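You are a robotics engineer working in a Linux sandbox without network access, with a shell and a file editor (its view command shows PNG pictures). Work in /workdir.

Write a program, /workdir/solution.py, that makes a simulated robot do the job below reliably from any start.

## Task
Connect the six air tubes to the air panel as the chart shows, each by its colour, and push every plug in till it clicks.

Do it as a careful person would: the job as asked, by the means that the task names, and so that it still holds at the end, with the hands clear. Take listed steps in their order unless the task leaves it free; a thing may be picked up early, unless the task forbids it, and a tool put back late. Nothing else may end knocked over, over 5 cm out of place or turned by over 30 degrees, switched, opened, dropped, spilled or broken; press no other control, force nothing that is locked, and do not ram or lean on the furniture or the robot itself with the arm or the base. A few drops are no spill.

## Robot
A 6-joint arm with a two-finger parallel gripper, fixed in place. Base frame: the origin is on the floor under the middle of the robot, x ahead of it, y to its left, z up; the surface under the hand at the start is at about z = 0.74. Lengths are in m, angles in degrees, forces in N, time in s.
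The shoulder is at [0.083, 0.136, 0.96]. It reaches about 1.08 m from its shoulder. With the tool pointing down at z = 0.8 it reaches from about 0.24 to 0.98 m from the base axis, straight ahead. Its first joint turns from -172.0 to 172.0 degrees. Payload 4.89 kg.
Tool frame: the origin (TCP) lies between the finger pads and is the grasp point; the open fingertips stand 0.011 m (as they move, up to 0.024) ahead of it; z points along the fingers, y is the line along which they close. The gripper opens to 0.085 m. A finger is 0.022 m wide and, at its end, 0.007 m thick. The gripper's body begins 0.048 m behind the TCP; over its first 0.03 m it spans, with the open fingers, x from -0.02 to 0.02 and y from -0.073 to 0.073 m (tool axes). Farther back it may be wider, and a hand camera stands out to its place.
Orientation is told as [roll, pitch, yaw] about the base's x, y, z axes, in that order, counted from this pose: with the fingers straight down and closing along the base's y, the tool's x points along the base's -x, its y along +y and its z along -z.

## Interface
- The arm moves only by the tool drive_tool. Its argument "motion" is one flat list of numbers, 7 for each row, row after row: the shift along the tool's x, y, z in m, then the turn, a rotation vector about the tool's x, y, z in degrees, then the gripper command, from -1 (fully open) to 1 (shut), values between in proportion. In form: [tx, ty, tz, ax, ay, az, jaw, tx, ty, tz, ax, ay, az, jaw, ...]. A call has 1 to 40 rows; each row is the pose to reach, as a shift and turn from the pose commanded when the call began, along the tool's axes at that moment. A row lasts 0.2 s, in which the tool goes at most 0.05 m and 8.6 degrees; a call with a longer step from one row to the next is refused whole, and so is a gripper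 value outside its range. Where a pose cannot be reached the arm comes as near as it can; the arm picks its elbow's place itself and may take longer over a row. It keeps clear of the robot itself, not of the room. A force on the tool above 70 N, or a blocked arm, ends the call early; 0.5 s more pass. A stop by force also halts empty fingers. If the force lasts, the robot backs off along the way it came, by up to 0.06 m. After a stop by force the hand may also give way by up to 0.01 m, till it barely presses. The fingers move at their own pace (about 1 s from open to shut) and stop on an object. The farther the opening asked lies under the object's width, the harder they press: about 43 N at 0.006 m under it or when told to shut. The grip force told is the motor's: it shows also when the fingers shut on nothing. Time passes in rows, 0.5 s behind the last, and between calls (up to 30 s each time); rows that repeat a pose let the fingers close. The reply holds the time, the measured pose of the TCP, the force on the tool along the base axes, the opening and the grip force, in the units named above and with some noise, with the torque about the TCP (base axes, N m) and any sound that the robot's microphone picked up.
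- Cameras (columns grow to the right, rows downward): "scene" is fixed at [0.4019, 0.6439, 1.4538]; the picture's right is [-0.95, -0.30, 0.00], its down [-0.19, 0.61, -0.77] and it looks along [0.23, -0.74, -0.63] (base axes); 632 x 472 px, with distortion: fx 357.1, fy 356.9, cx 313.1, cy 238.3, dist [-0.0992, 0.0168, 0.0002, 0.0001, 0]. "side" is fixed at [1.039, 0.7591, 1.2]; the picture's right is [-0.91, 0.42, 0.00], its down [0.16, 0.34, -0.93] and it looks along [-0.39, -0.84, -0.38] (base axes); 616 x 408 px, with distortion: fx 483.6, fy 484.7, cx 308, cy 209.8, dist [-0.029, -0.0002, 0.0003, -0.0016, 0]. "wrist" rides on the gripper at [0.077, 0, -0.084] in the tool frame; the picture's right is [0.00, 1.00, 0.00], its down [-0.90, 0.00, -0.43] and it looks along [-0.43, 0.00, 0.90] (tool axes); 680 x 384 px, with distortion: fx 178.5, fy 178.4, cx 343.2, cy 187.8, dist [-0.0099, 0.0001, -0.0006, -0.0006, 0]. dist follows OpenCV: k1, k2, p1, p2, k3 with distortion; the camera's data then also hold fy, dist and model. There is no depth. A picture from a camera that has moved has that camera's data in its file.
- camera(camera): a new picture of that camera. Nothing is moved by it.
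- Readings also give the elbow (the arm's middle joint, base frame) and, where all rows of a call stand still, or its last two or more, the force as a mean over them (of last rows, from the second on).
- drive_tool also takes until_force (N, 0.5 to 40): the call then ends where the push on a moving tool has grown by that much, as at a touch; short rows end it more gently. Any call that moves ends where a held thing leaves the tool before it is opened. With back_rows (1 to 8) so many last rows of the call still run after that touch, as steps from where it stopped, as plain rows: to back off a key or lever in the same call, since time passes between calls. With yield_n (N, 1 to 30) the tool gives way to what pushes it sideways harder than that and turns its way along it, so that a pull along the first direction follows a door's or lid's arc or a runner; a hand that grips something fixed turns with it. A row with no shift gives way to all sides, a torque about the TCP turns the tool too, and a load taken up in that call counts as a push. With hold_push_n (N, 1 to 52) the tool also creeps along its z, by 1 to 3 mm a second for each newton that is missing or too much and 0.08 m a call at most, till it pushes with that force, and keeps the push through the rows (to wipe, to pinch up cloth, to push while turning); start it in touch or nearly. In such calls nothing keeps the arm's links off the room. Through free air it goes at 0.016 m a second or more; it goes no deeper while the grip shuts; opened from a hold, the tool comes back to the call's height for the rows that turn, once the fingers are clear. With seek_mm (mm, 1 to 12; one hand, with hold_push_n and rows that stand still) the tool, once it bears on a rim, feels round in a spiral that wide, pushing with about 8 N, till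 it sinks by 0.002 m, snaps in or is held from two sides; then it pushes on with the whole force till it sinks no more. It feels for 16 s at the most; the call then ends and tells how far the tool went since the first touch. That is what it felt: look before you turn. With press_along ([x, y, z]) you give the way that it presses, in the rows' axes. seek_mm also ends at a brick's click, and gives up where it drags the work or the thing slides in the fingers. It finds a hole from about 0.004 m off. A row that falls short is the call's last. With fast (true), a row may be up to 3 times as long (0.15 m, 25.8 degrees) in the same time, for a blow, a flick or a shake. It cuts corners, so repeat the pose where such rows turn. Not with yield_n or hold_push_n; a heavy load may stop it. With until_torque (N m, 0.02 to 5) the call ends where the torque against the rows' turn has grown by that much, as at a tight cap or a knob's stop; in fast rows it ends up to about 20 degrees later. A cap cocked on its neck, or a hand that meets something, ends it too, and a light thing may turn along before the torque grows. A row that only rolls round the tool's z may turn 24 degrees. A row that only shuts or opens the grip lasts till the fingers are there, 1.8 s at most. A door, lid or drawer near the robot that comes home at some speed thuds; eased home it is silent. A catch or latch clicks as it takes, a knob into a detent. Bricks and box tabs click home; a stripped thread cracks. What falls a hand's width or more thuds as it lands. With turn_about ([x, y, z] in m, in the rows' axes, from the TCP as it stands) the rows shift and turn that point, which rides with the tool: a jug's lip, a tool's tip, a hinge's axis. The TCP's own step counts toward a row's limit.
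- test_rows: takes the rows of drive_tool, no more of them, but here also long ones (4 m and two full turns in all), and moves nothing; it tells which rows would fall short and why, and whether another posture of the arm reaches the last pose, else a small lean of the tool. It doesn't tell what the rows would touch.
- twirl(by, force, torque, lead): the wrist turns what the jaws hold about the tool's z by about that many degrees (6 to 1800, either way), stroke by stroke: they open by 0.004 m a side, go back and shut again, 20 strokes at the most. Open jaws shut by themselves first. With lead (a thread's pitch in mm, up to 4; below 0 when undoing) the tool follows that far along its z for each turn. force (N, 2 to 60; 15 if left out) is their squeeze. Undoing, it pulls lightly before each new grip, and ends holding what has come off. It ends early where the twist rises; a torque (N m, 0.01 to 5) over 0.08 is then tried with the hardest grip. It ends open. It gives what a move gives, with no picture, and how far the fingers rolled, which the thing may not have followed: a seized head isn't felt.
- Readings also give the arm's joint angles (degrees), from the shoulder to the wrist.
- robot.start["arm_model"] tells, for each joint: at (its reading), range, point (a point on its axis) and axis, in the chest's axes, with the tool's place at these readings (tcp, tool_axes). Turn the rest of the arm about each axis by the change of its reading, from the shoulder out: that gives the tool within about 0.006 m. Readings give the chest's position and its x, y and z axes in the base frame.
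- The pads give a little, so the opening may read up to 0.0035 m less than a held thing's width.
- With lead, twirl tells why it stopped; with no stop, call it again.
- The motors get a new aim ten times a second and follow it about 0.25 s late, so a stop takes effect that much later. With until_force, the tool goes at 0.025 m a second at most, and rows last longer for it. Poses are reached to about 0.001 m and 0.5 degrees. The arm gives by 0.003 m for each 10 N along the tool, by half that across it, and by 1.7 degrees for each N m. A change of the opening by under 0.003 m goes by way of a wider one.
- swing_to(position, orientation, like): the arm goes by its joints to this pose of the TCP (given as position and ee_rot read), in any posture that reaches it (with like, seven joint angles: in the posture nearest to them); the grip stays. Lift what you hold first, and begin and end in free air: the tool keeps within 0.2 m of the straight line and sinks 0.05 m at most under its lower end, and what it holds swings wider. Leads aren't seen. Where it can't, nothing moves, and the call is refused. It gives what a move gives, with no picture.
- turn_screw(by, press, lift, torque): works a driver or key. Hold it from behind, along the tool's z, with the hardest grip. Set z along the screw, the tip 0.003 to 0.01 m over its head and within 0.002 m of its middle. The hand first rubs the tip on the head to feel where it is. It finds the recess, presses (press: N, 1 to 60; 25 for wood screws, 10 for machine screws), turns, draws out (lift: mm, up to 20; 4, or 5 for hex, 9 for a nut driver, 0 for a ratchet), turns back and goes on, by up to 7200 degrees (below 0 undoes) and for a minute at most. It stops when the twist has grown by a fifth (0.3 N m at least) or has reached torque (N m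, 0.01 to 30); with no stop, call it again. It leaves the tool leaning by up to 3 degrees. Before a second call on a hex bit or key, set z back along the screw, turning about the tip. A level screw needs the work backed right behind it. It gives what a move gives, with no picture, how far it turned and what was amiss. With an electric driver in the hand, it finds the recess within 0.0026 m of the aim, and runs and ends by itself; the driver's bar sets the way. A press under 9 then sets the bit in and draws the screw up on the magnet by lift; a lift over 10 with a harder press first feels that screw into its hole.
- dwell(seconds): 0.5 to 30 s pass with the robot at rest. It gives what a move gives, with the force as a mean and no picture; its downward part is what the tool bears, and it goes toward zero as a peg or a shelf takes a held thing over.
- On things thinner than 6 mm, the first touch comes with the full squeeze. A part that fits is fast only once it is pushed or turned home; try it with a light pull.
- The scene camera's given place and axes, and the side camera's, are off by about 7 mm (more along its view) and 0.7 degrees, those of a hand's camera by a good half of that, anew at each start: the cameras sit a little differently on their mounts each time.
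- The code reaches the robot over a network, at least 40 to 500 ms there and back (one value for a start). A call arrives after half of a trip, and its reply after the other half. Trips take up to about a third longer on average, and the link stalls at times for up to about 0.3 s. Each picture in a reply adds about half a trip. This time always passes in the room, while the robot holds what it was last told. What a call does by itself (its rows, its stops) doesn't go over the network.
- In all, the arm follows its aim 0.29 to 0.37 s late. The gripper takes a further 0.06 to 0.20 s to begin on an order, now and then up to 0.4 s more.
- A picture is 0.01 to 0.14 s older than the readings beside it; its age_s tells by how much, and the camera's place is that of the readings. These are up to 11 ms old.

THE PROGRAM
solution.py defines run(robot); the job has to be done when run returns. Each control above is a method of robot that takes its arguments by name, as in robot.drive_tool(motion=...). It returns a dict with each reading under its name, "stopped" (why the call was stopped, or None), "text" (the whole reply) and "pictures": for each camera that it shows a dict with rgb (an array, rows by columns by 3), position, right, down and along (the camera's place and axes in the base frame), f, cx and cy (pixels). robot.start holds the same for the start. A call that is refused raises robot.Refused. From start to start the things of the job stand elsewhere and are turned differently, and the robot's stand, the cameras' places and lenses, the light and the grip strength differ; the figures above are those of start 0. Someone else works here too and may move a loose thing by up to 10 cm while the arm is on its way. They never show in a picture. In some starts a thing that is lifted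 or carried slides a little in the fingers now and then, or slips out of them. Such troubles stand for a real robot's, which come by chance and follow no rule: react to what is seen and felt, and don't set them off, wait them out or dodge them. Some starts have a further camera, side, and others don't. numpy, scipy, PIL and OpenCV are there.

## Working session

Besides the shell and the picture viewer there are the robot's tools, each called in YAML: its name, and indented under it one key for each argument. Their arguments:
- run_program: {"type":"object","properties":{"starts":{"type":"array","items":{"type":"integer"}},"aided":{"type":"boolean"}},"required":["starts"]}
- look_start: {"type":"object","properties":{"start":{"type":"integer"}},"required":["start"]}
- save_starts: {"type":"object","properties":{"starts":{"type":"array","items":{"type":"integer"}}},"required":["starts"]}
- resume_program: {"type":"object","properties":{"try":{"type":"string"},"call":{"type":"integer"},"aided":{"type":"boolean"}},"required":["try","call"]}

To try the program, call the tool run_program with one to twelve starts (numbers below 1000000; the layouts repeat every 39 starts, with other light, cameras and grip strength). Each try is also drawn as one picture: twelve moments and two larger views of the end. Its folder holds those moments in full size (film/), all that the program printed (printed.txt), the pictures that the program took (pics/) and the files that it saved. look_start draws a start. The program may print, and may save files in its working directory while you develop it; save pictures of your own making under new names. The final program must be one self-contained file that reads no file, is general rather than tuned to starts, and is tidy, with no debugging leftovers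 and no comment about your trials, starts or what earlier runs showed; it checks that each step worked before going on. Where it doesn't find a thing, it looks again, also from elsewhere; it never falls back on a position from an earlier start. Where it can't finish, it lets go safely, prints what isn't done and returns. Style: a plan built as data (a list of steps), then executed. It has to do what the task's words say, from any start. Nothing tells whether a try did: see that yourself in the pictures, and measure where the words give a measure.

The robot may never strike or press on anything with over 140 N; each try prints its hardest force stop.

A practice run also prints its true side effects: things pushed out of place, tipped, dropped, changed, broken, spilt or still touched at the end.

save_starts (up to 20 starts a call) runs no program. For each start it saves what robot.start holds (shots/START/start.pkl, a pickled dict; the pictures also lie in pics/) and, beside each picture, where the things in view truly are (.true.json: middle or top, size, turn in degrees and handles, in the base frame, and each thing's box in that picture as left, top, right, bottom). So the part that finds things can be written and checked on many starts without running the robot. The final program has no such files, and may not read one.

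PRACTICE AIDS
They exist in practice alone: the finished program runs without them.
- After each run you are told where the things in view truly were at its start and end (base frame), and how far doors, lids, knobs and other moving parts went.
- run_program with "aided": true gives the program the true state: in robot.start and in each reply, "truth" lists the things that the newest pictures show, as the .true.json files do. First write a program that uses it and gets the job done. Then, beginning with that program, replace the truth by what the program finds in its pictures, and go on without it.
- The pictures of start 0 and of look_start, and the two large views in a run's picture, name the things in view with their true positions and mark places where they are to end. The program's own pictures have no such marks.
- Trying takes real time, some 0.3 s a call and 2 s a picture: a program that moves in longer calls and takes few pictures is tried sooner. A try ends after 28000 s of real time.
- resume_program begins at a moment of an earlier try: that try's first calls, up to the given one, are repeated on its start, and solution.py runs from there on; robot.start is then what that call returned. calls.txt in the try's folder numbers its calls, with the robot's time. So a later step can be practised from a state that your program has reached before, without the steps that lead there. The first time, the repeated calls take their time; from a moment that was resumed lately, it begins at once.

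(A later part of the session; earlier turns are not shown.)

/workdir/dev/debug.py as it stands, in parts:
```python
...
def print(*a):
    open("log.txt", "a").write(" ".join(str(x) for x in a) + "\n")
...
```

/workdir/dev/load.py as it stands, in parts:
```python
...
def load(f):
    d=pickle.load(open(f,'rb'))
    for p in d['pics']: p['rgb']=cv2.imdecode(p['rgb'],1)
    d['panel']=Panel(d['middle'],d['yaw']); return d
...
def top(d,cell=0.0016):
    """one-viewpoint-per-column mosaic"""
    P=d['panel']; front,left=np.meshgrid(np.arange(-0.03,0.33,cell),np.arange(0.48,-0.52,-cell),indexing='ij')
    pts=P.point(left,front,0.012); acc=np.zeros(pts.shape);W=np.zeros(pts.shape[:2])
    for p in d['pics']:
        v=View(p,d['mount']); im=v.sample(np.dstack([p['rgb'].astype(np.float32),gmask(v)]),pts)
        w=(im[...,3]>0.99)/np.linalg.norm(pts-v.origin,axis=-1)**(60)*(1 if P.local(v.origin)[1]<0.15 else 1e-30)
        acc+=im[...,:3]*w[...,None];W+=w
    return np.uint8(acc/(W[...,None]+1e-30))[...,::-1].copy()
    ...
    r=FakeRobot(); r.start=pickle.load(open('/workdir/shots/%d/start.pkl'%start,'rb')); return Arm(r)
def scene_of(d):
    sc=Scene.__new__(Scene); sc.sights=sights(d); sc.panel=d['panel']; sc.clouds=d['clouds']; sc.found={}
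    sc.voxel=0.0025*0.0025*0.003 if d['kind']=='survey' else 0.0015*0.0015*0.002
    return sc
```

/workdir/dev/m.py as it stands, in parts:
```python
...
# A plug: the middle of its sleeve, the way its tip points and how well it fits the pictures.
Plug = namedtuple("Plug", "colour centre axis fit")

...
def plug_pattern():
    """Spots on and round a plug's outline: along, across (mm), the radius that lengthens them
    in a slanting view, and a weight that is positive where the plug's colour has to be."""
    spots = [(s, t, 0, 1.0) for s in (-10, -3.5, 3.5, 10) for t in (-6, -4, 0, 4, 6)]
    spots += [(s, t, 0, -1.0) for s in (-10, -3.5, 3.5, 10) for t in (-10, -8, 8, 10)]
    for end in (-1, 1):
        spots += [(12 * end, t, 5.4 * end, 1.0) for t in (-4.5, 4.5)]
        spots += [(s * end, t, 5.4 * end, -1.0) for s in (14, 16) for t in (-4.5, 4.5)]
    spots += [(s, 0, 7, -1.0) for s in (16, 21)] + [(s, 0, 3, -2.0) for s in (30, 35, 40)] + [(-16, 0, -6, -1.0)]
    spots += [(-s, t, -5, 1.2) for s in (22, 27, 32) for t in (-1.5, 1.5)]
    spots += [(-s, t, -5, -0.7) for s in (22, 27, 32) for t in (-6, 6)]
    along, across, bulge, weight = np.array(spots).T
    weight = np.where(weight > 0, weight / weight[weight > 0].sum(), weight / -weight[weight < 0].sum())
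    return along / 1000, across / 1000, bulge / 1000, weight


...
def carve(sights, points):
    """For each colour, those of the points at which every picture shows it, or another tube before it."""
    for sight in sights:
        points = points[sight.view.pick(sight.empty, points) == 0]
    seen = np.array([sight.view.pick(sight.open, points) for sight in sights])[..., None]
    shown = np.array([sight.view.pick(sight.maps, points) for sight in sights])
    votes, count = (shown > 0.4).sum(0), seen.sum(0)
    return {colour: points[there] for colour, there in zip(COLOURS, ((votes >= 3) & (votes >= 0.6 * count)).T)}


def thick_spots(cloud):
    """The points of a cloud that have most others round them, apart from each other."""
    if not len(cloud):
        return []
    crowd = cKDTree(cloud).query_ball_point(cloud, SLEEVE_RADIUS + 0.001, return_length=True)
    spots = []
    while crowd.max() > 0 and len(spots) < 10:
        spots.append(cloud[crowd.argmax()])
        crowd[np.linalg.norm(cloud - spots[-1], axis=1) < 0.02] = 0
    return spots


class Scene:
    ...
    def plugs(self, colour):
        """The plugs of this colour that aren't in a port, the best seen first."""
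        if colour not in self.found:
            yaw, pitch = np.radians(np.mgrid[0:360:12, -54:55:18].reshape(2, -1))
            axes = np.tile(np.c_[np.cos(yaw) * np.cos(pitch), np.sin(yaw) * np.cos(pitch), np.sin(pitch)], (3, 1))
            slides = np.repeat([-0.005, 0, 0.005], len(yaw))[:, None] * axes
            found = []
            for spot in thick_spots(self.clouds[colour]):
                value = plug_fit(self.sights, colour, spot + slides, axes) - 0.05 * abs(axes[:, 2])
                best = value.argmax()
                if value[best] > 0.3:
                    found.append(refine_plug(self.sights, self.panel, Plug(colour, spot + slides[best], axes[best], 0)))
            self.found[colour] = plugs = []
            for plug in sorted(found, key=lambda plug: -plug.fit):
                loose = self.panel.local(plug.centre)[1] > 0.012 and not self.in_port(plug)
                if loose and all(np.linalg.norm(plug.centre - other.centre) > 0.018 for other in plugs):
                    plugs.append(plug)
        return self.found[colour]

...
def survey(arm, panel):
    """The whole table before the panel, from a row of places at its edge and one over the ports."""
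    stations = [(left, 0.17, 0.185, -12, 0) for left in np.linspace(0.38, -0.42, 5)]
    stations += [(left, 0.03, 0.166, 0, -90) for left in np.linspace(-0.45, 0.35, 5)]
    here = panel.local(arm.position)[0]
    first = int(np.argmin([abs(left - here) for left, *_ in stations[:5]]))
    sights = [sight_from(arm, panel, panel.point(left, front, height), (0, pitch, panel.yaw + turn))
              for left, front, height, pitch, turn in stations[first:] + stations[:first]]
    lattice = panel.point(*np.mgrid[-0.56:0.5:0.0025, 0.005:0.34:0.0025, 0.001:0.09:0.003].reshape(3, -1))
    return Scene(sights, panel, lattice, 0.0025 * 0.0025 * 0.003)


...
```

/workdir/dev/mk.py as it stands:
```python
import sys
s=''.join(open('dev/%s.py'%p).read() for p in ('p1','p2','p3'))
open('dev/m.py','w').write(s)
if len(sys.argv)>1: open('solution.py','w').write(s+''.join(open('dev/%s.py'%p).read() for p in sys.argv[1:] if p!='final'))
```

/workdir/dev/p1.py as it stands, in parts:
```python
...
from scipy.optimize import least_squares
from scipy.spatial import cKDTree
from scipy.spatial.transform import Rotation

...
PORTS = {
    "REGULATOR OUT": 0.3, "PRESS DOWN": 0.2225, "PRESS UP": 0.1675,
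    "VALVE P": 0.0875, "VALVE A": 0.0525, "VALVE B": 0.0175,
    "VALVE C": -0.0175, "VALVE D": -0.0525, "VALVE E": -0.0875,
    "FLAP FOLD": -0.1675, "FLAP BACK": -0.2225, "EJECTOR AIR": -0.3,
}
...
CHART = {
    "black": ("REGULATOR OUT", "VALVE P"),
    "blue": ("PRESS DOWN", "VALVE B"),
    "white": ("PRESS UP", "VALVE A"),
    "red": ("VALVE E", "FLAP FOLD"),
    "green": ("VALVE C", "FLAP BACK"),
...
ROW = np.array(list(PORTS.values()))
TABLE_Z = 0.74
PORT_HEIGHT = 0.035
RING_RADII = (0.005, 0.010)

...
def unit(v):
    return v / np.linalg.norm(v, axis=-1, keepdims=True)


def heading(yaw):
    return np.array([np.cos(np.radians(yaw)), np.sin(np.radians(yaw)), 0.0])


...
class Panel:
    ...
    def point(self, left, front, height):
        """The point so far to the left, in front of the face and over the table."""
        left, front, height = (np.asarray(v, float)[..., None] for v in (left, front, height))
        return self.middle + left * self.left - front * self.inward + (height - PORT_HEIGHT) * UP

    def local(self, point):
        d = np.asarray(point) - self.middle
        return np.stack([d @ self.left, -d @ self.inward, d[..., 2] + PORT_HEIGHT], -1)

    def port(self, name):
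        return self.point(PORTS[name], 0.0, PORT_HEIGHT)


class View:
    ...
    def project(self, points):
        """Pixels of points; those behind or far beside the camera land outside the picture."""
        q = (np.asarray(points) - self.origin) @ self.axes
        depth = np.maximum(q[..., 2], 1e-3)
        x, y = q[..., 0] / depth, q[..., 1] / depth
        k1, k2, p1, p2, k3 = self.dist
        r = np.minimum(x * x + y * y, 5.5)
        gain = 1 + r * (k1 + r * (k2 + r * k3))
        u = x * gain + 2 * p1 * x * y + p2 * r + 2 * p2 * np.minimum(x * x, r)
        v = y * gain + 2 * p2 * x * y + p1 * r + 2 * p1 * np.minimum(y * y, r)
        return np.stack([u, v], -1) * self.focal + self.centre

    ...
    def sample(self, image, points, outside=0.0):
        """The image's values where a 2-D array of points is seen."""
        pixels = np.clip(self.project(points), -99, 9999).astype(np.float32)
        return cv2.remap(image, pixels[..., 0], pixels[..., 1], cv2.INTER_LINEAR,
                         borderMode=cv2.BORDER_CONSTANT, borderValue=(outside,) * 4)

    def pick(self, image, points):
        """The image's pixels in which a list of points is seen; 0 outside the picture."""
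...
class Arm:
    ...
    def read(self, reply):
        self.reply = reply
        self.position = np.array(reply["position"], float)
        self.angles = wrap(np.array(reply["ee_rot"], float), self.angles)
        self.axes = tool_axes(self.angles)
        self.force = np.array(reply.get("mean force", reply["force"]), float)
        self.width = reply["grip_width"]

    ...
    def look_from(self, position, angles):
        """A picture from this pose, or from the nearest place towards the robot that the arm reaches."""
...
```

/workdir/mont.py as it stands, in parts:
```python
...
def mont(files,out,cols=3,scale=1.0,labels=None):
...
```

View /workdir/view/a.png

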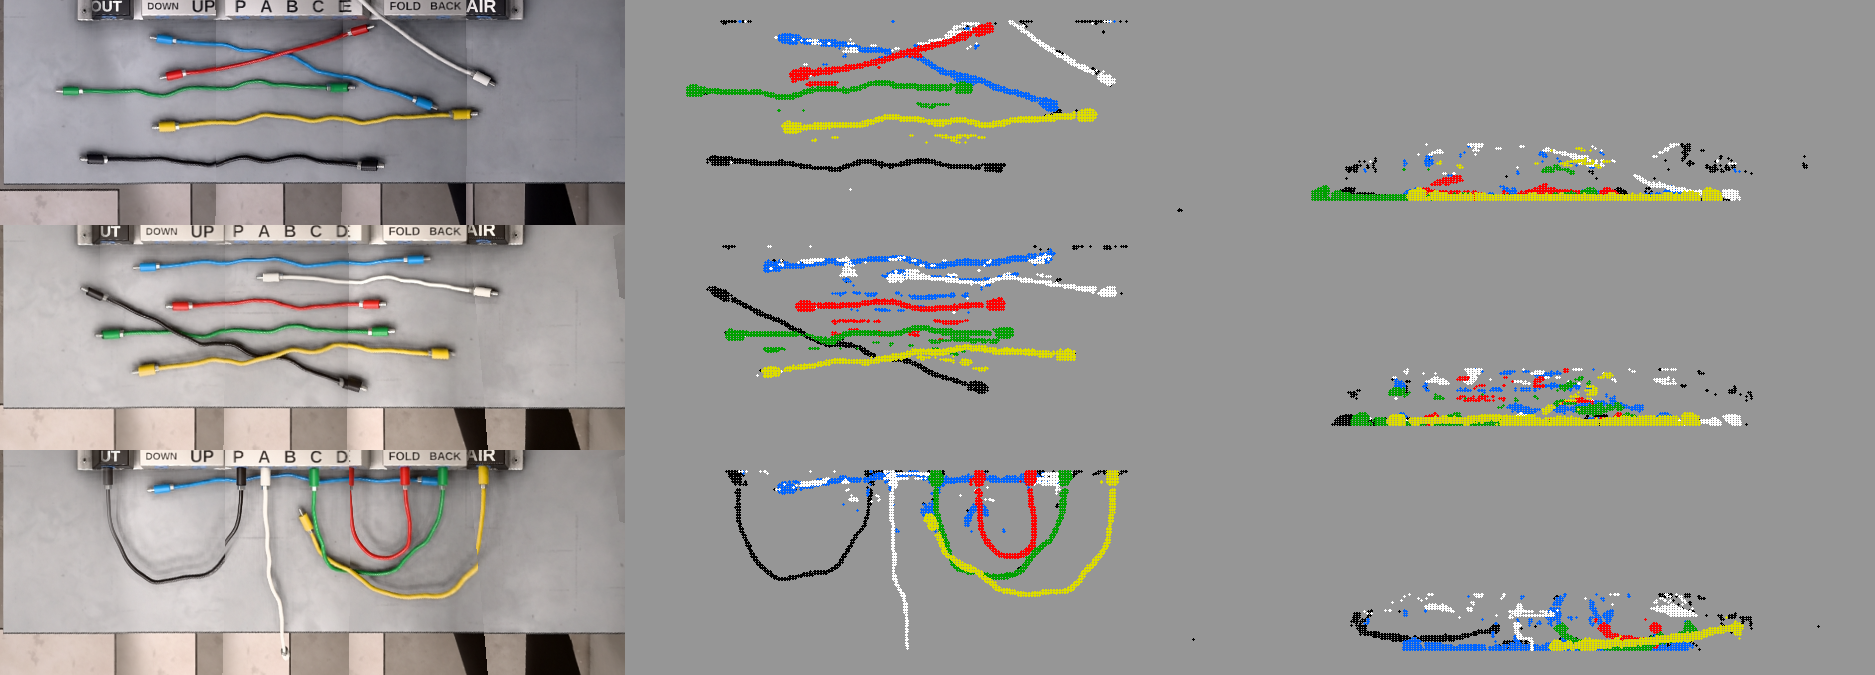

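```bash
cd /workdir; cat > dev/p2.py <<'E'


# ---------------------------------------------------------------- seeing the tubes

COLOURS = list(CHART)
TUBE_RADIUS, SLEEVE_RADIUS, TIP_END = 0.003, 0.007, 0.025
SEATED = 0.013  # from the panel's face to the middle of a seated plug's sleeve
LOOK_OPENING = 0.024
# What the hand camera sees of the gripper: the fingers and the body, in tool axes, one side of each.
GRIPPER_OUTLINES = [[(0.013, 0.022, 0.027), (0.013, 0.026, -0.02), (-0.013, 0.024, 0.027)],
                    [(0.016, 0.03, -0.012), (0.021, 0.062, -0.05), (0.02, 0.07, -0.075)]]
# How well a plug in plain view fits the pattern; black and white stand out less from the table.
CLEAR_FIT = {"black": 0.75, "white": 0.72, "blue": 0.87, "red": 0.87, "green": 0.87, "yellow": 0.87}

# A plug or a stretch of tube: its middle, the way to the tip and how well it fits the pictures.
Piece = namedtuple("Piece", "colour centre axis fit")


def ramp(value, low, high):
    return np.clip((value - low) / (high - low), 0, 1)


def disc(size):
    return cv2.getStructuringElement(cv2.MORPH_ELLIPSE, (int(size) | 1,) * 2)


class Sight:
    """A hand camera's picture as maps (0 to 255): how much each pixel is of each tube's colour."""

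    def __init__(self, view, panel, tool_position, tool_axes_now):
        self.view, self.panel, self.layers = view, panel, {}
        raw = view.rgb.astype(np.float32)
        self.open = np.full(raw.shape[:2], 255, np.uint8)
        for outline in GRIPPER_OUTLINES:
            corners = np.r_[outline, np.multiply(outline, (1, -1, 1))] @ tool_axes_now.T + tool_position
            cv2.fillConvexPoly(self.open, cv2.convexHull(view.project(corners).astype(np.int32)), 0)
        left, front = np.meshgrid(np.arange(-0.4, 0.4, 0.005), np.arange(0.02, 0.23, 0.005))
        table = view.sample(np.dstack([view.rgb, self.open]), panel.point(left, front, 0)).reshape(-1, 4)
        table = table[table[:, 3] == 255, :3]
        table = np.median(table if len(table) > 50 else raw.reshape(-1, 3), axis=0).astype(np.float32) + 1
        r, g, b = cv2.split(raw / table)
        most, least = np.maximum(np.maximum(r, g), b), np.minimum(np.minimum(r, g), b)
        sleeve = min(2 * SLEEVE_RADIUS * view.focal[0] / max(view.origin[2] - panel.table_z, 0.05), 20)
        ground = cv2.medianBlur(np.uint8(np.clip(g, 0.3, 2.0) * 100), int(4 * sleeve) | 1).astype(np.float32) / 100
        light = np.minimum(ground, cv2.morphologyEx(most, cv2.MORPH_CLOSE, disc(2.4 * sleeve))) + 0.02
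        dim = np.maximum(np.minimum(cv2.dilate(ground, disc(3 * sleeve)), 1.08), ground)
        dim = np.maximum(dim, cv2.morphologyEx(least, cv2.MORPH_OPEN, disc(2.4 * sleeve)))
        full = np.maximum(np.minimum(1.45 * dim, 255 / table.max()), dim + 0.1)
        matt = cv2.morphologyEx(most, cv2.MORPH_OPEN, disc(0.4 * sleeve))
        maps = {
            "red": ramp((r - np.maximum(g, b)) / (most + 0.3), 0.12, 0.38),
            "green": ramp((g - np.maximum(r, b)) / (most + 0.3), 0.06, 0.24),
            "blue": ramp(np.minimum(b - r, 4 * (b - g)) / (most + 0.3), 0.15, 0.45),
            "yellow": ramp(np.minimum(np.minimum(r, g) - b, 3 * (g - 0.55 * r)) / (most + 0.3), 0.12, 0.36),
            "white": ramp((least - dim) / (full - dim), 0.1, 0.7) * ramp(least / (most + 0.01), 0.7, 0.82),
            "black": ramp(matt / light, 0.75, 0.45) * ramp(most - least, 0.3, 0.15),
        }
        self.maps = np.dstack([np.uint8(maps[colour] * self.open) for colour in COLOURS])
        self.empty = np.uint8((self.maps.max(-1) < 64) & (self.open > 0))

    def layer(self, colour):
        """This colour's map, that of all other colours, and where the gripper hides nothing."""
        if colour not in self.layers:
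            k = COLOURS.index(colour)
            self.layers[colour] = np.dstack([self.maps[..., k], np.delete(self.maps, k, -1).max(-1), self.open])
        return self.layers[colour]

    def overlooks(self, point):
        """Whether the camera has the table, or the shade below its edge, behind this point."""
        return self.panel.local(point)[1] < min(TABLE_DEPTH, np.inf) or self.panel.local(self.view.origin)[1] > 0.2


def plug_pattern():
    """Spots on and round a plug's outline: along, across (mm), the radius that lengthens them
    in a slanting view, and a weight that is positive where the plug's colour has to be."""
    spots = [(s, t, 0, 1.0) for s in (-10, -3.5, 3.5, 10) for t in (-6, -4, 0, 4, 6)]
    spots += [(s, t, 0, -1.0) for s in (-10, -3.5, 3.5, 10) for t in (-10, -8, 8, 10)]
    for end in (-1, 1):
        spots += [(12 * end, t, 5.4 * end, 1.0) for t in (-4.5, 4.5)]
        spots += [(s * end, t, 5.4 * end, -1.0) for s in (14, 16) for t in (-4.5, 4.5)]
    spots += [(s, 0, 7, -1.0) for s in (16, 21)] + [(s, 0, 3, -2.0) for s in (30, 35, 40)] + [(-16, 0, -6, -1.0)]
    spots += [(-s, t, -5, 1.2) for s in (22, 27, 32) for t in (-1.5, 1.5)]
    spots += [(-s, t, -5, -0.7) for s in (22, 27, 32) for t in (-6, 6)]
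    along, across, bulge, weight = np.array(spots, np.float32).T
    weight = np.where(weight > 0, weight / weight[weight > 0].sum(), weight / -weight[weight < 0].sum())
    return along / 1000, across / 1000, bulge / 1000, weight


PLUG_PATTERN = plug_pattern()


def best_sights(sights, point, count=6):
    """The nearest sights that show this point."""
    showing = [sight for sight in sights if sight.overlooks(point) and sight.view.pick(sight.open, point[None])[0]]
    return sorted(showing, key=lambda sight: np.linalg.norm(sight.view.origin - point))[:count]


def plug_fit(sights, colour, centres, axes):
    """How well plugs at these places fit the pictures (about 1 for a clear plug, 0 for nothing there)."""
    along, across, bulge, weight = PLUG_PATTERN
    centres, axes = centres.astype(np.float32), axes.astype(np.float32)
    total, trust, count = (np.zeros(len(centres)) for _ in range(3))
    for sight in sights:
        ray = centres - sight.view.origin.astype(np.float32)
        distance = np.linalg.norm(ray, axis=1)
        side = np.cross(axes, ray / distance[:, None])
        sine = np.maximum(np.linalg.norm(side, axis=1), 0.2)
        stretch = along + bulge * np.sqrt(np.maximum(1 / sine ** 2 - 1, 0))[:, None]
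        points = centres[:, None] + stretch[..., None] * axes[:, None]
        points += across[:, None] * (side / sine[:, None])[:, None]
        own, other, seen = np.moveaxis(sight.view.sample(sight.layer(colour), points) / np.float32(255), -1, 0)
        own = own + 0.35 * other * (1 - own) * (weight > 0)
        visible = ramp(seen.mean(1), 0.85, 1.0) * ramp(sine, 0.35, 0.55)
        share = visible * (sine / distance) ** 2
        total, trust, count = total + share * (own @ weight), trust + share, count + visible
    return total / (trust + 1e-9) * ramp(count, 0, 1.5) / CLEAR_FIT[colour]


def refine_plug(sights, panel, plug, reach=0.004, swing=0.25):
    """The best fitting plug near this one; it is likelier to lie flat on the table than just off it."""
    random = np.random.default_rng(0)
    centre, axis = plug.centre, plug.axis
    sights = best_sights(sights, centre)
    for scale in 0.72 ** np.arange(9):
        centres = centre + reach * scale * random.normal(size=(160, 3))
        axes = unit(axis + swing * scale * random.normal(size=(160, 3)))
        centres[0], axes[0] = centre, axis
        lift = centres[:, 2] - panel.table_z - SLEEVE_RADIUS
        afloat = np.minimum(np.hypot(lift / 0.006, axes[:, 2] / 0.25), 1)
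        value = plug_fit(sights, plug.colour, centres, axes) - 0.02 * afloat
        best = np.argsort(-value)[:10]
        centre, axis = centres[best].mean(0), unit(axes[best].mean(0))
    return Piece(plug.colour, centre, axis, plug_fit(sights, plug.colour, centre[None], axis[None])[0])


def carve(sights, panel, points):
    """For each colour, those of the points at which every picture shows it, or another tube before it."""
    middle = points.mean(0)
    sights = sorted((sight for sight in sights if sight.overlooks(middle)),
                    key=lambda sight: np.linalg.norm(sight.view.origin - middle))
    for sight in sights:
        points = points[sight.view.pick(sight.empty, points) == 0]
    count, votes = np.zeros((len(points), 1)), np.zeros((len(points), len(COLOURS)))
    for sight in sights:
        count[:, 0] += sight.view.pick(sight.open, points) > 0
        votes += sight.view.pick(sight.maps, points) > 100
    share = 0.6 + 0.2 * ramp(points[:, 2:] - panel.table_z, 0.02, 0.05)
    return [points[there] for there in ((votes >= 3) & (votes >= share * count)).T]


def supported(panel, cloud, gap):
    """The cloud without specks and without the parts that rest on nothing."""
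    if not len(cloud):
        return cloud
    tree = cKDTree(cloud)
    _, part = connected_components(tree.sparse_distance_matrix(tree, gap, output_type="coo_matrix"))
    left, front, height = panel.local(cloud).T
    at_port = (abs(front - 0.04) < 0.008) & (abs(height - PORT_HEIGHT) < 0.004) & (abs(left[:, None] - ROW).min(1) < 0.004)
    resting = np.bincount(part, (height < 0.018) | at_port) > 0
    return cloud[(resting & (np.bincount(part) >= 12))[part]]


def spread_spots(cloud, spacing, most):
    """The points of a cloud that have most others round them, apart from each other."""
    if not len(cloud):
        return []
    crowd = cKDTree(cloud).query_ball_point(cloud, SLEEVE_RADIUS + 0.001, return_length=True)
    spots = []
    while crowd.max() > 0 and len(spots) < most:
        spots.append(cloud[crowd.argmax()])
        crowd[np.linalg.norm(cloud - spots[-1], axis=1) < spacing] = 0
    return spots


class Scene:
    """The tubes as a set of pictures shows them: a cloud of lattice points for each colour."""

    def __init__(self, sights, panel, lefts, fronts, cell, whole):
        self.sights, self.panel, self.voxel, self.found = sights, panel, 1.25 * cell ** 3, {}
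        lefts, fronts = np.arange(*lefts, cell), np.arange(max(fronts[0], 0.006), fronts[1], cell)
        zones = [(fronts[fronts < TABLE_DEPTH], np.arange(0.001, 0.08, 1.25 * cell)),
                 (fronts[fronts >= TABLE_DEPTH], np.arange(-0.075, 0.05, 1.25 * cell))]
        blocks = [carve(sights, panel, panel.point(*np.meshgrid(lefts[first:first + 25], *zone)).reshape(-1, 3).astype(np.float32))
                  for zone in zones if len(zone[0]) for first in range(0, len(lefts), 25)]
        clouds = [np.concatenate(parts).astype(float) for parts in zip(*blocks)]
        self.clouds = {colour: supported(panel, cloud, 2.1 * cell) if whole else cloud
                       for colour, cloud in zip(COLOURS, clouds)}

    def others(self, colour):
        return np.concatenate([cloud for name, cloud in self.clouds.items() if name != colour])

    def plugs(self, colour):
        """The plugs of this colour that aren't in a port, the best seen first."""
        if colour not in self.found:
            yaw, pitch = np.radians(np.mgrid[0:360:12, -54:55:18].reshape(2, -1))
            axes = np.tile(np.c_[np.cos(yaw) * np.cos(pitch), np.sin(yaw) * np.cos(pitch), np.sin(pitch)], (3, 1))
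            slides = np.repeat([-0.005, 0, 0.005], len(yaw))[:, None] * axes
            guesses = []
            for spot in spread_spots(self.clouds[colour], 0.02, 12):
                value = plug_fit(best_sights(self.sights, spot, 4), colour, spot + slides, axes) - 0.05 * abs(axes[:, 2])
                best = value.argmax()
                guesses.append(Piece(colour, spot + slides[best], axes[best], value[best]))
            guesses = sorted((guess for guess in guesses if not self.at_port(guess)), key=lambda guess: -guess.fit)
            found = [refine_plug(self.sights, self.panel, guess) for guess in guesses[:4] if guess.fit > 0.35]
            self.found[colour] = plugs = []
            for plug in sorted(found, key=lambda plug: -plug.fit):
                apart = all(np.linalg.norm(plug.centre - other.centre) > 0.03 for other in plugs)
                if plug.fit > 0.6 and apart and not self.at_port(plug):
                    plugs.append(plug)
        return self.found[colour]

    def at_port(self, plug):
        left, front, height = self.panel.local(plug.centre)
        return front < 0.012 or (front < 0.035 and abs(height - PORT_HEIGHT) < 0.008 and abs(ROW - left).min() < 0.008)

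    def stretches(self, colour):
        """Short straight stretches of this tube; their axes point either way along it."""
        cloud, found = self.clouds[colour], []
        for spot in spread_spots(cloud, 0.012, 60):
            near = cloud[np.linalg.norm((cloud - spot) * (1, 1, 0.7), axis=1) < 0.018]
            if len(near) >= 12:
                sizes, axes = np.linalg.eigh(np.cov((near * (1, 1, 0.5)).T))
                if sizes[2] > max(5 * sizes[1], 0.008 ** 2):
                    found.append(Piece(colour, near.mean(0), unit(axes[:, 2] * (1, 1, 2)), 1.0))
        return found

    def in_port(self, colour, port):
        """How surely (0 to 1) a tube of this colour comes straight out of this port."""
        points = self.panel.point(PORTS[port], np.r_[0.01:0.024:0.003, 0.036:0.056:0.003], PORT_HEIGHT)
        shown = []
        for sight in best_sights(self.sights, points[0]):
            own, _, seen = sight.view.sample(sight.layer(colour), points[None])[0].T
            if seen.min() == 255:
                shown.append(ramp(own / 255, 0.1, 0.5).mean())
        return float(np.median(shown)) if len(shown) > 1 else 0.0


def sight_from(arm, panel, position, angles):
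    view = arm.look_from(position, angles)
    return Sight(view, panel, arm.position, arm.axes)


def survey(arm, panel):
    """The whole table before the panel, from a row of places at its edge and one over the ports."""
    stations = [(left, 0.2, 0.185, -4, 0) for left in np.linspace(0.38, -0.42, 5)]
    stations += [(left, 0.03, 0.166, 0, -90) for left in np.linspace(-0.45, 0.35, 5)]
    here = panel.local(arm.position)[0]
    first = int(np.argmin([abs(left - here) for left, *_ in stations[:5]]))
    arm.opening = LOOK_OPENING
    sights = [sight_from(arm, panel, panel.point(left, front, height), (0, pitch, panel.yaw + turn))
              for left, front, height, pitch, turn in stations[first:] + stations[:first]]
    return Scene(sights, panel, (-0.6, 0.5), (0.0, 0.38), 0.0025, whole=True)


def inspect(arm, panel, spot, turn):
    """What lies round this spot, from four near places with the tool turned so far from facing the panel."""
    left, front, height = panel.local(spot)
    yaw = panel.yaw + (turn if front < TABLE_DEPTH - 0.02 else 0)
    arm.opening, sights = LOOK_OPENING, []
    for along, across in ((-0.02, 0.085), (0.11, 0.0), (-0.02, -0.085), (-0.005, 0.0)):
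        place = panel.local(spot + along * heading(yaw) + across * heading(yaw + 90))
        place = panel.point(place[0], max(place[1], 0.0), max(0.115 if front < TABLE_DEPTH else 0.09, height + 0.075))
        sights.append(sight_from(arm, panel, place, (0, 0, yaw)))
    return Scene(sights, panel, (left - 0.05, left + 0.05), (front - 0.05, front + 0.05), 0.0015, whole=False)
E
python3 - <<'E'
s=open('/workdir/dev/p1.py').read()
s=s.replace("from scipy.spatial import cKDTree\n","from scipy.sparse.csgraph import connected_components\nfrom scipy.spatial import cKDTree\n")
s=s.replace("TABLE_Z = 0.74\n","TABLE_Z = 0.74\nTABLE_DEPTH = 0.273  # from the panel's face to the table's edge\n")
s=s.replace("""        q = (np.asarray(points) - self.origin) @ self.axes
""","""        kind = np.asarray(points).dtype
        q = (points - self.origin.astype(kind)) @ self.axes.astype(kind)
""").replace("k1, k2, p1, p2, k3 = self.dist\n","k1, k2, p1, p2, k3 = self.dist.astype(kind)\n").replace("return np.stack([u, v], -1) * self.focal + self.centre","return np.stack([u, v], -1) * self.focal.astype(kind) + self.centre.astype(kind)")
open('/workdir/dev/p1.py','w').write(s)
s=open('/workdir/dev/p2.py').read().replace("min(TABLE_DEPTH, np.inf)","TABLE_DEPTH")
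open('/workdir/dev/p2.py','w').write(s)
s=open('/workdir/dev/load.py').read()
s=s[:s.index('def scene_of')]+'''def scene_of(d,spot=None):
    P=d['panel']
    if d['kind']=='survey': return Scene(sights(d),P,(-0.6,0.5),(0,0.38),0.0025,True)
    l,f,h=P.local(spot if spot is not None else np.concatenate(list(d['clouds'].values())).mean(0))
    return Scene(sights(d),P,(l-.05,l+.05),(f-.05,f+.05),0.0015,False)
COL=dict(black=(0,0,0),blue=(255,100,0),white=(255,255,255),red=(0,0,255),green=(0,160,0),yellow=(0,220,220))
def px(u,f,cell=0.0016): return (int((0.48-u)/cell),int((f+0.03)/cell))
def cloudpic(sc,shape):
    im=np.full(shape,150,np.uint8); im2=im.copy(); P=sc.panel
    for c,cl in sc.clouds.items():
        for u,fr,h in P.local(cl): cv2.circle(im,px(u,fr),1,COL[c],-1); cv2.circle(im2,(px(u,0)[0],int(120-h/0.0016)),1,COL[c],-1)
    return im,im2
def mark(im,sc,plugs):
    for p in plugs:
        a=sc.panel.local(p.centre); b=sc.panel.local(p.centre+0.04*p.axis)
        cv2.arrowedLine(im,px(*a[:2]),px(*b[:2]),(255,0,255),1); cv2.putText(im,'%s%.2f'%(p.colour[0],p.fit),px(a[0],a[1]-.012),0,0.35,(128,0,128),1)
'''
s=s.replace("np.arange(-0.03,0.33,cell)","np.arange(-0.03,0.37,cell)")
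open('/workdir/dev/load.py','w').write(s)
E
python3 dev/mk.py
cat > dev/t21.py <<'E'
from load import *
import time,resource
ims=[]
for f in sys.argv[1:]:
    r,k=f.split(':'); f=sorted(glob.glob('runs/%s/*_survey.pkl'%r))[int(k)]
    d=load(f); t=time.time(); sc=scene_of(d); t1=time.time(); pl=[p for c in COLOURS for p in sc.plugs(c)]
    print(f,'%.1f %.1f'%(t1-t,time.time()-t1),resource.getrusage(0).ru_maxrss//1000,' '.join('%s:%.2f'%(p.split()[1],sc.in_port(c,p)) for c in CHART for p in CHART[c]))
    im=top(d); mark(im,sc,pl); ims+=[im,*cloudpic(sc,im.shape)]
mont(ims,'view/a.png',cols=3)
E
python3 dev/t21.py 012_start0:0 012_start3:0 012_start3:-1 012_start10:-1 012_start1:6
```

```text
runs/012_start0/01_survey.pkl 1.0 2.2 175 OUT:0.17 P:0.01 DOWN:0.08 B:0.01 UP:0.00 A:0.00 E:0.15 FOLD:0.00 C:0.00 BACK:0.00 D:0.00 AIR:0.00
runs/012_start3/01_survey.pkl 1.0 2.3 228 OUT:0.17 P:0.00 DOWN:0.06 B:0.07 UP:0.00 A:0.00 E:0.00 FOLD:0.00 C:0.00 BACK:0.00 D:0.00 AIR:0.00
runs/012_start3/29_survey.pkl 1.0 2.1 228 OUT:0.94 P:1.00 DOWN:0.01 B:0.31 UP:0.00 A:1.00 E:1.00 FOLD:1.00 C:0.83 BACK:1.00 D:0.00 AIR:1.00
runs/012_start10/24_survey.pkl 1.0 2.0 228 OUT:1.00 P:1.00 DOWN:0.97 B:1.00 UP:1.00 A:0.95 E:1.00 FOLD:0.00 C:0.00 BACK:1.00 D:1.00 AIR:1.00
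runs/012_start1/13_survey.pkl 1.0 2.1 228 OUT:1.00 P:1.00 DOWN:0.00 B:0.00 UP:0.00 A:0.00 E:1.00 FOLD:0.00 C:1.00 BACK:1.00 D:0.00 AIR:0.00
```

View /workdir/view/a.png

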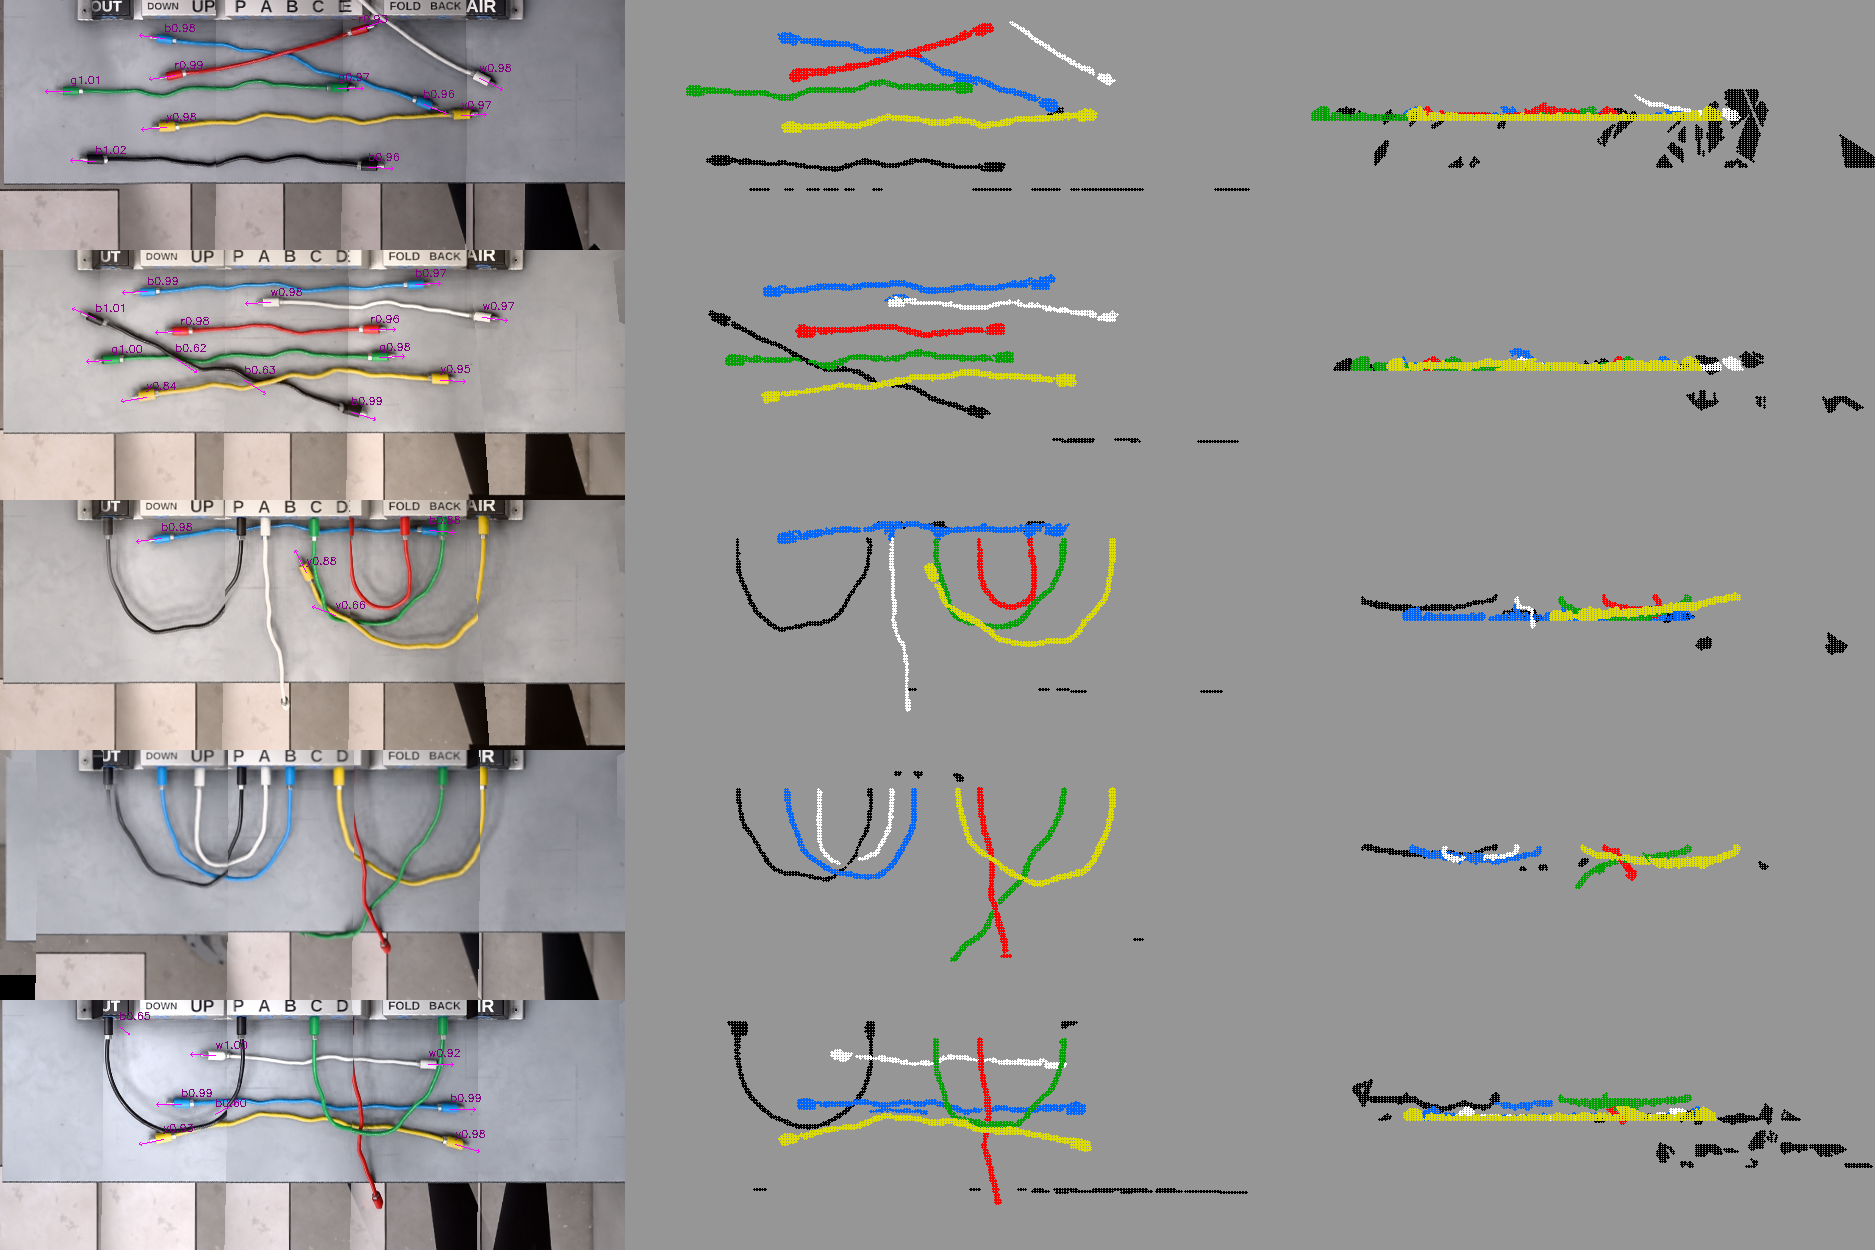

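```bash
cd /workdir; grep -h "seek" runs/012_*/log.txt | grep -v snap | cut -c1-220; grep -rhoE "stopped[^|]{0,160}" runs/01[01]_*/{log,printed}.txt 2>/dev/null | sed -E 's/[0-9.]+/N/g' | cut -c1-170 | sort | uniq -c | sort -rn | head; head -5 runs/012_start3/calls.txt | cut -c1-300; grep -iE "stop|force" runs/012_start3/calls.txt | cut -c1-200 | head -5; python3 - <<'E'
import pickle,json,glob
s=pickle.load(open('/workdir/shots/0/start.pkl','rb')); print(s['arm_model']['range'])
for f in glob.glob('/workdir/shots/0/pics/*scene.true.json'): print([(t['name'],t.get('centre'),t.get('size')) for t in json.load(open(f))['things'] if 'plug' not in t['name'] and 'tube' not in t['name']])
E
```

```text
   seek 6.6 s [-0.8 17.1  3. ] [-0.9  6.9  1.7]  stopped in row 3: it sank and bears again, or is held from two sides; the commanded pose is now the measured one roll 0.0
   seek 9.5 s [-1.2 16.8  3.6] [0.4 8.  1. ]  stopped in row 3: it sank and bears again, or is held from two sides; the commanded pose is now the measured one roll 0.0
   seek 14.2 s [-0.9 16.3  2. ] [-0.1  7.7  0.5]  stopped in row 3: it sank and bears again, or is held from two sides; the commanded pose is now the measured one roll 0.0
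   seek 5.2 s [-0.7 15.2  2.3] [-0.7  6.   0.7]  stopped in row 3: it sank and bears again, or is held from two sides; the commanded pose is now the measured one roll 0.0
   seek 4.3 s [-0.9 15.   2.6] [-0.6  6.   0. ]  stopped in row 3: it sank and bears again, or is held from two sides; the commanded pose is now the measured one roll 0.0
   seek 12.9 s [-6.1 99.1 94.8] [ 0.  -0.1 -0.1]  None roll 24.0
   seek 12.8 s [-8.6 95.7 69.3] [ 0.  -0.  -0.2]  None roll 24.0
   seek 7.1 s [-1.2 17.3  3. ] [-0.6  6.9  0.8]  stopped in row 3: it sank and bears again, or is held from two sides; the commanded pose is now the measured one roll 0.0
   seek 4.5 s [-0.5 17.6  4.2] [-0.4  6.8  0.8]  stopped in row 3: it sank and bears again, or is held from two sides; the commanded pose is now the measured one roll 0.0
   seek 7.7 s [ 3.2 20.7 -3.9] [-0.4  6.7  0.9]  stopped in row 3: the held thing left the tool; the commanded pose is now the measured one roll 0.0
   seek 6.8 s [ 0.6 18.3  3.4] [-0.   7.2  1.1]  stopped in row 3: it sank and bears again, or is held from two sides; the commanded pose is now the measured one roll 0.0
   seek 9.5 s [ 0.1 18.1  3.5] [0.8 8.1 0.4]  stopped in row 3: it sank and bears again, or is held from two sides; the commanded pose is now the measured one roll 0.0
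   seek 15.7 s [ 0.8 17.6  2.5] [-0.2  7.6  0.5]  stopped in row 3: it sank and bears again, or is held from two sides; the commanded pose is now the measured one roll 0.0
   seek 8.2 s [0.3 1.1 0.1] [-0.1  6.1  1.1]  stopped in row 3: it sank and bears again, or is held from two sides; the commanded pose is now the measured one roll 0.0
   seek 20.5 s [-7.3  0.9  1. ] [-0.3  6.7  0.4]  None roll 0.0
   seek 11.5 s [ 1.2  1.3 -2.9] [-0.2  4.   5.3]  stopped in row 3: it sank and bears again, or is held from two sides; the commanded pose is now the measured one roll 0.0
   seek 12.4 s [ 0.6 18.1 -3.1] [-0.   7.6  0.2]  stopped in row 3: it sank and bears again, or is held from two sides; the commanded pose is now the measured one roll 0.0
   seek 18.3 s [ 3.8 24.9  7.3] [ 0.3  7.7 -0.2]  None roll 0.0
   seek 7.6 s [-0.2 17.1 -2.5] [0.3 8.5 1.2]  stopped in row 3: it sank and bears again, or is held from two sides; the commanded pose is now the measured one roll 0.0
      5 stopped in row N: the force o
      5 stopped in row N: it sank and 
      4 stopped in row N: the force on the tool changed by as much as was asked; the commanded pose now lies on the row's line, as far along as the tool got
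1 3.5 s drive_tool
2 5.9 s drive_tool
3 6.1 s camera
4 8.9 s drive_tool
5 9.1 s camera
[[-170.0, 170.0], [-95.0, 112.0], [0.0, 0.0], [2.0, 164.0], [-66.0, 273.0], [-170.0, 170.0], [-175.0, 175.0]]
[]
```

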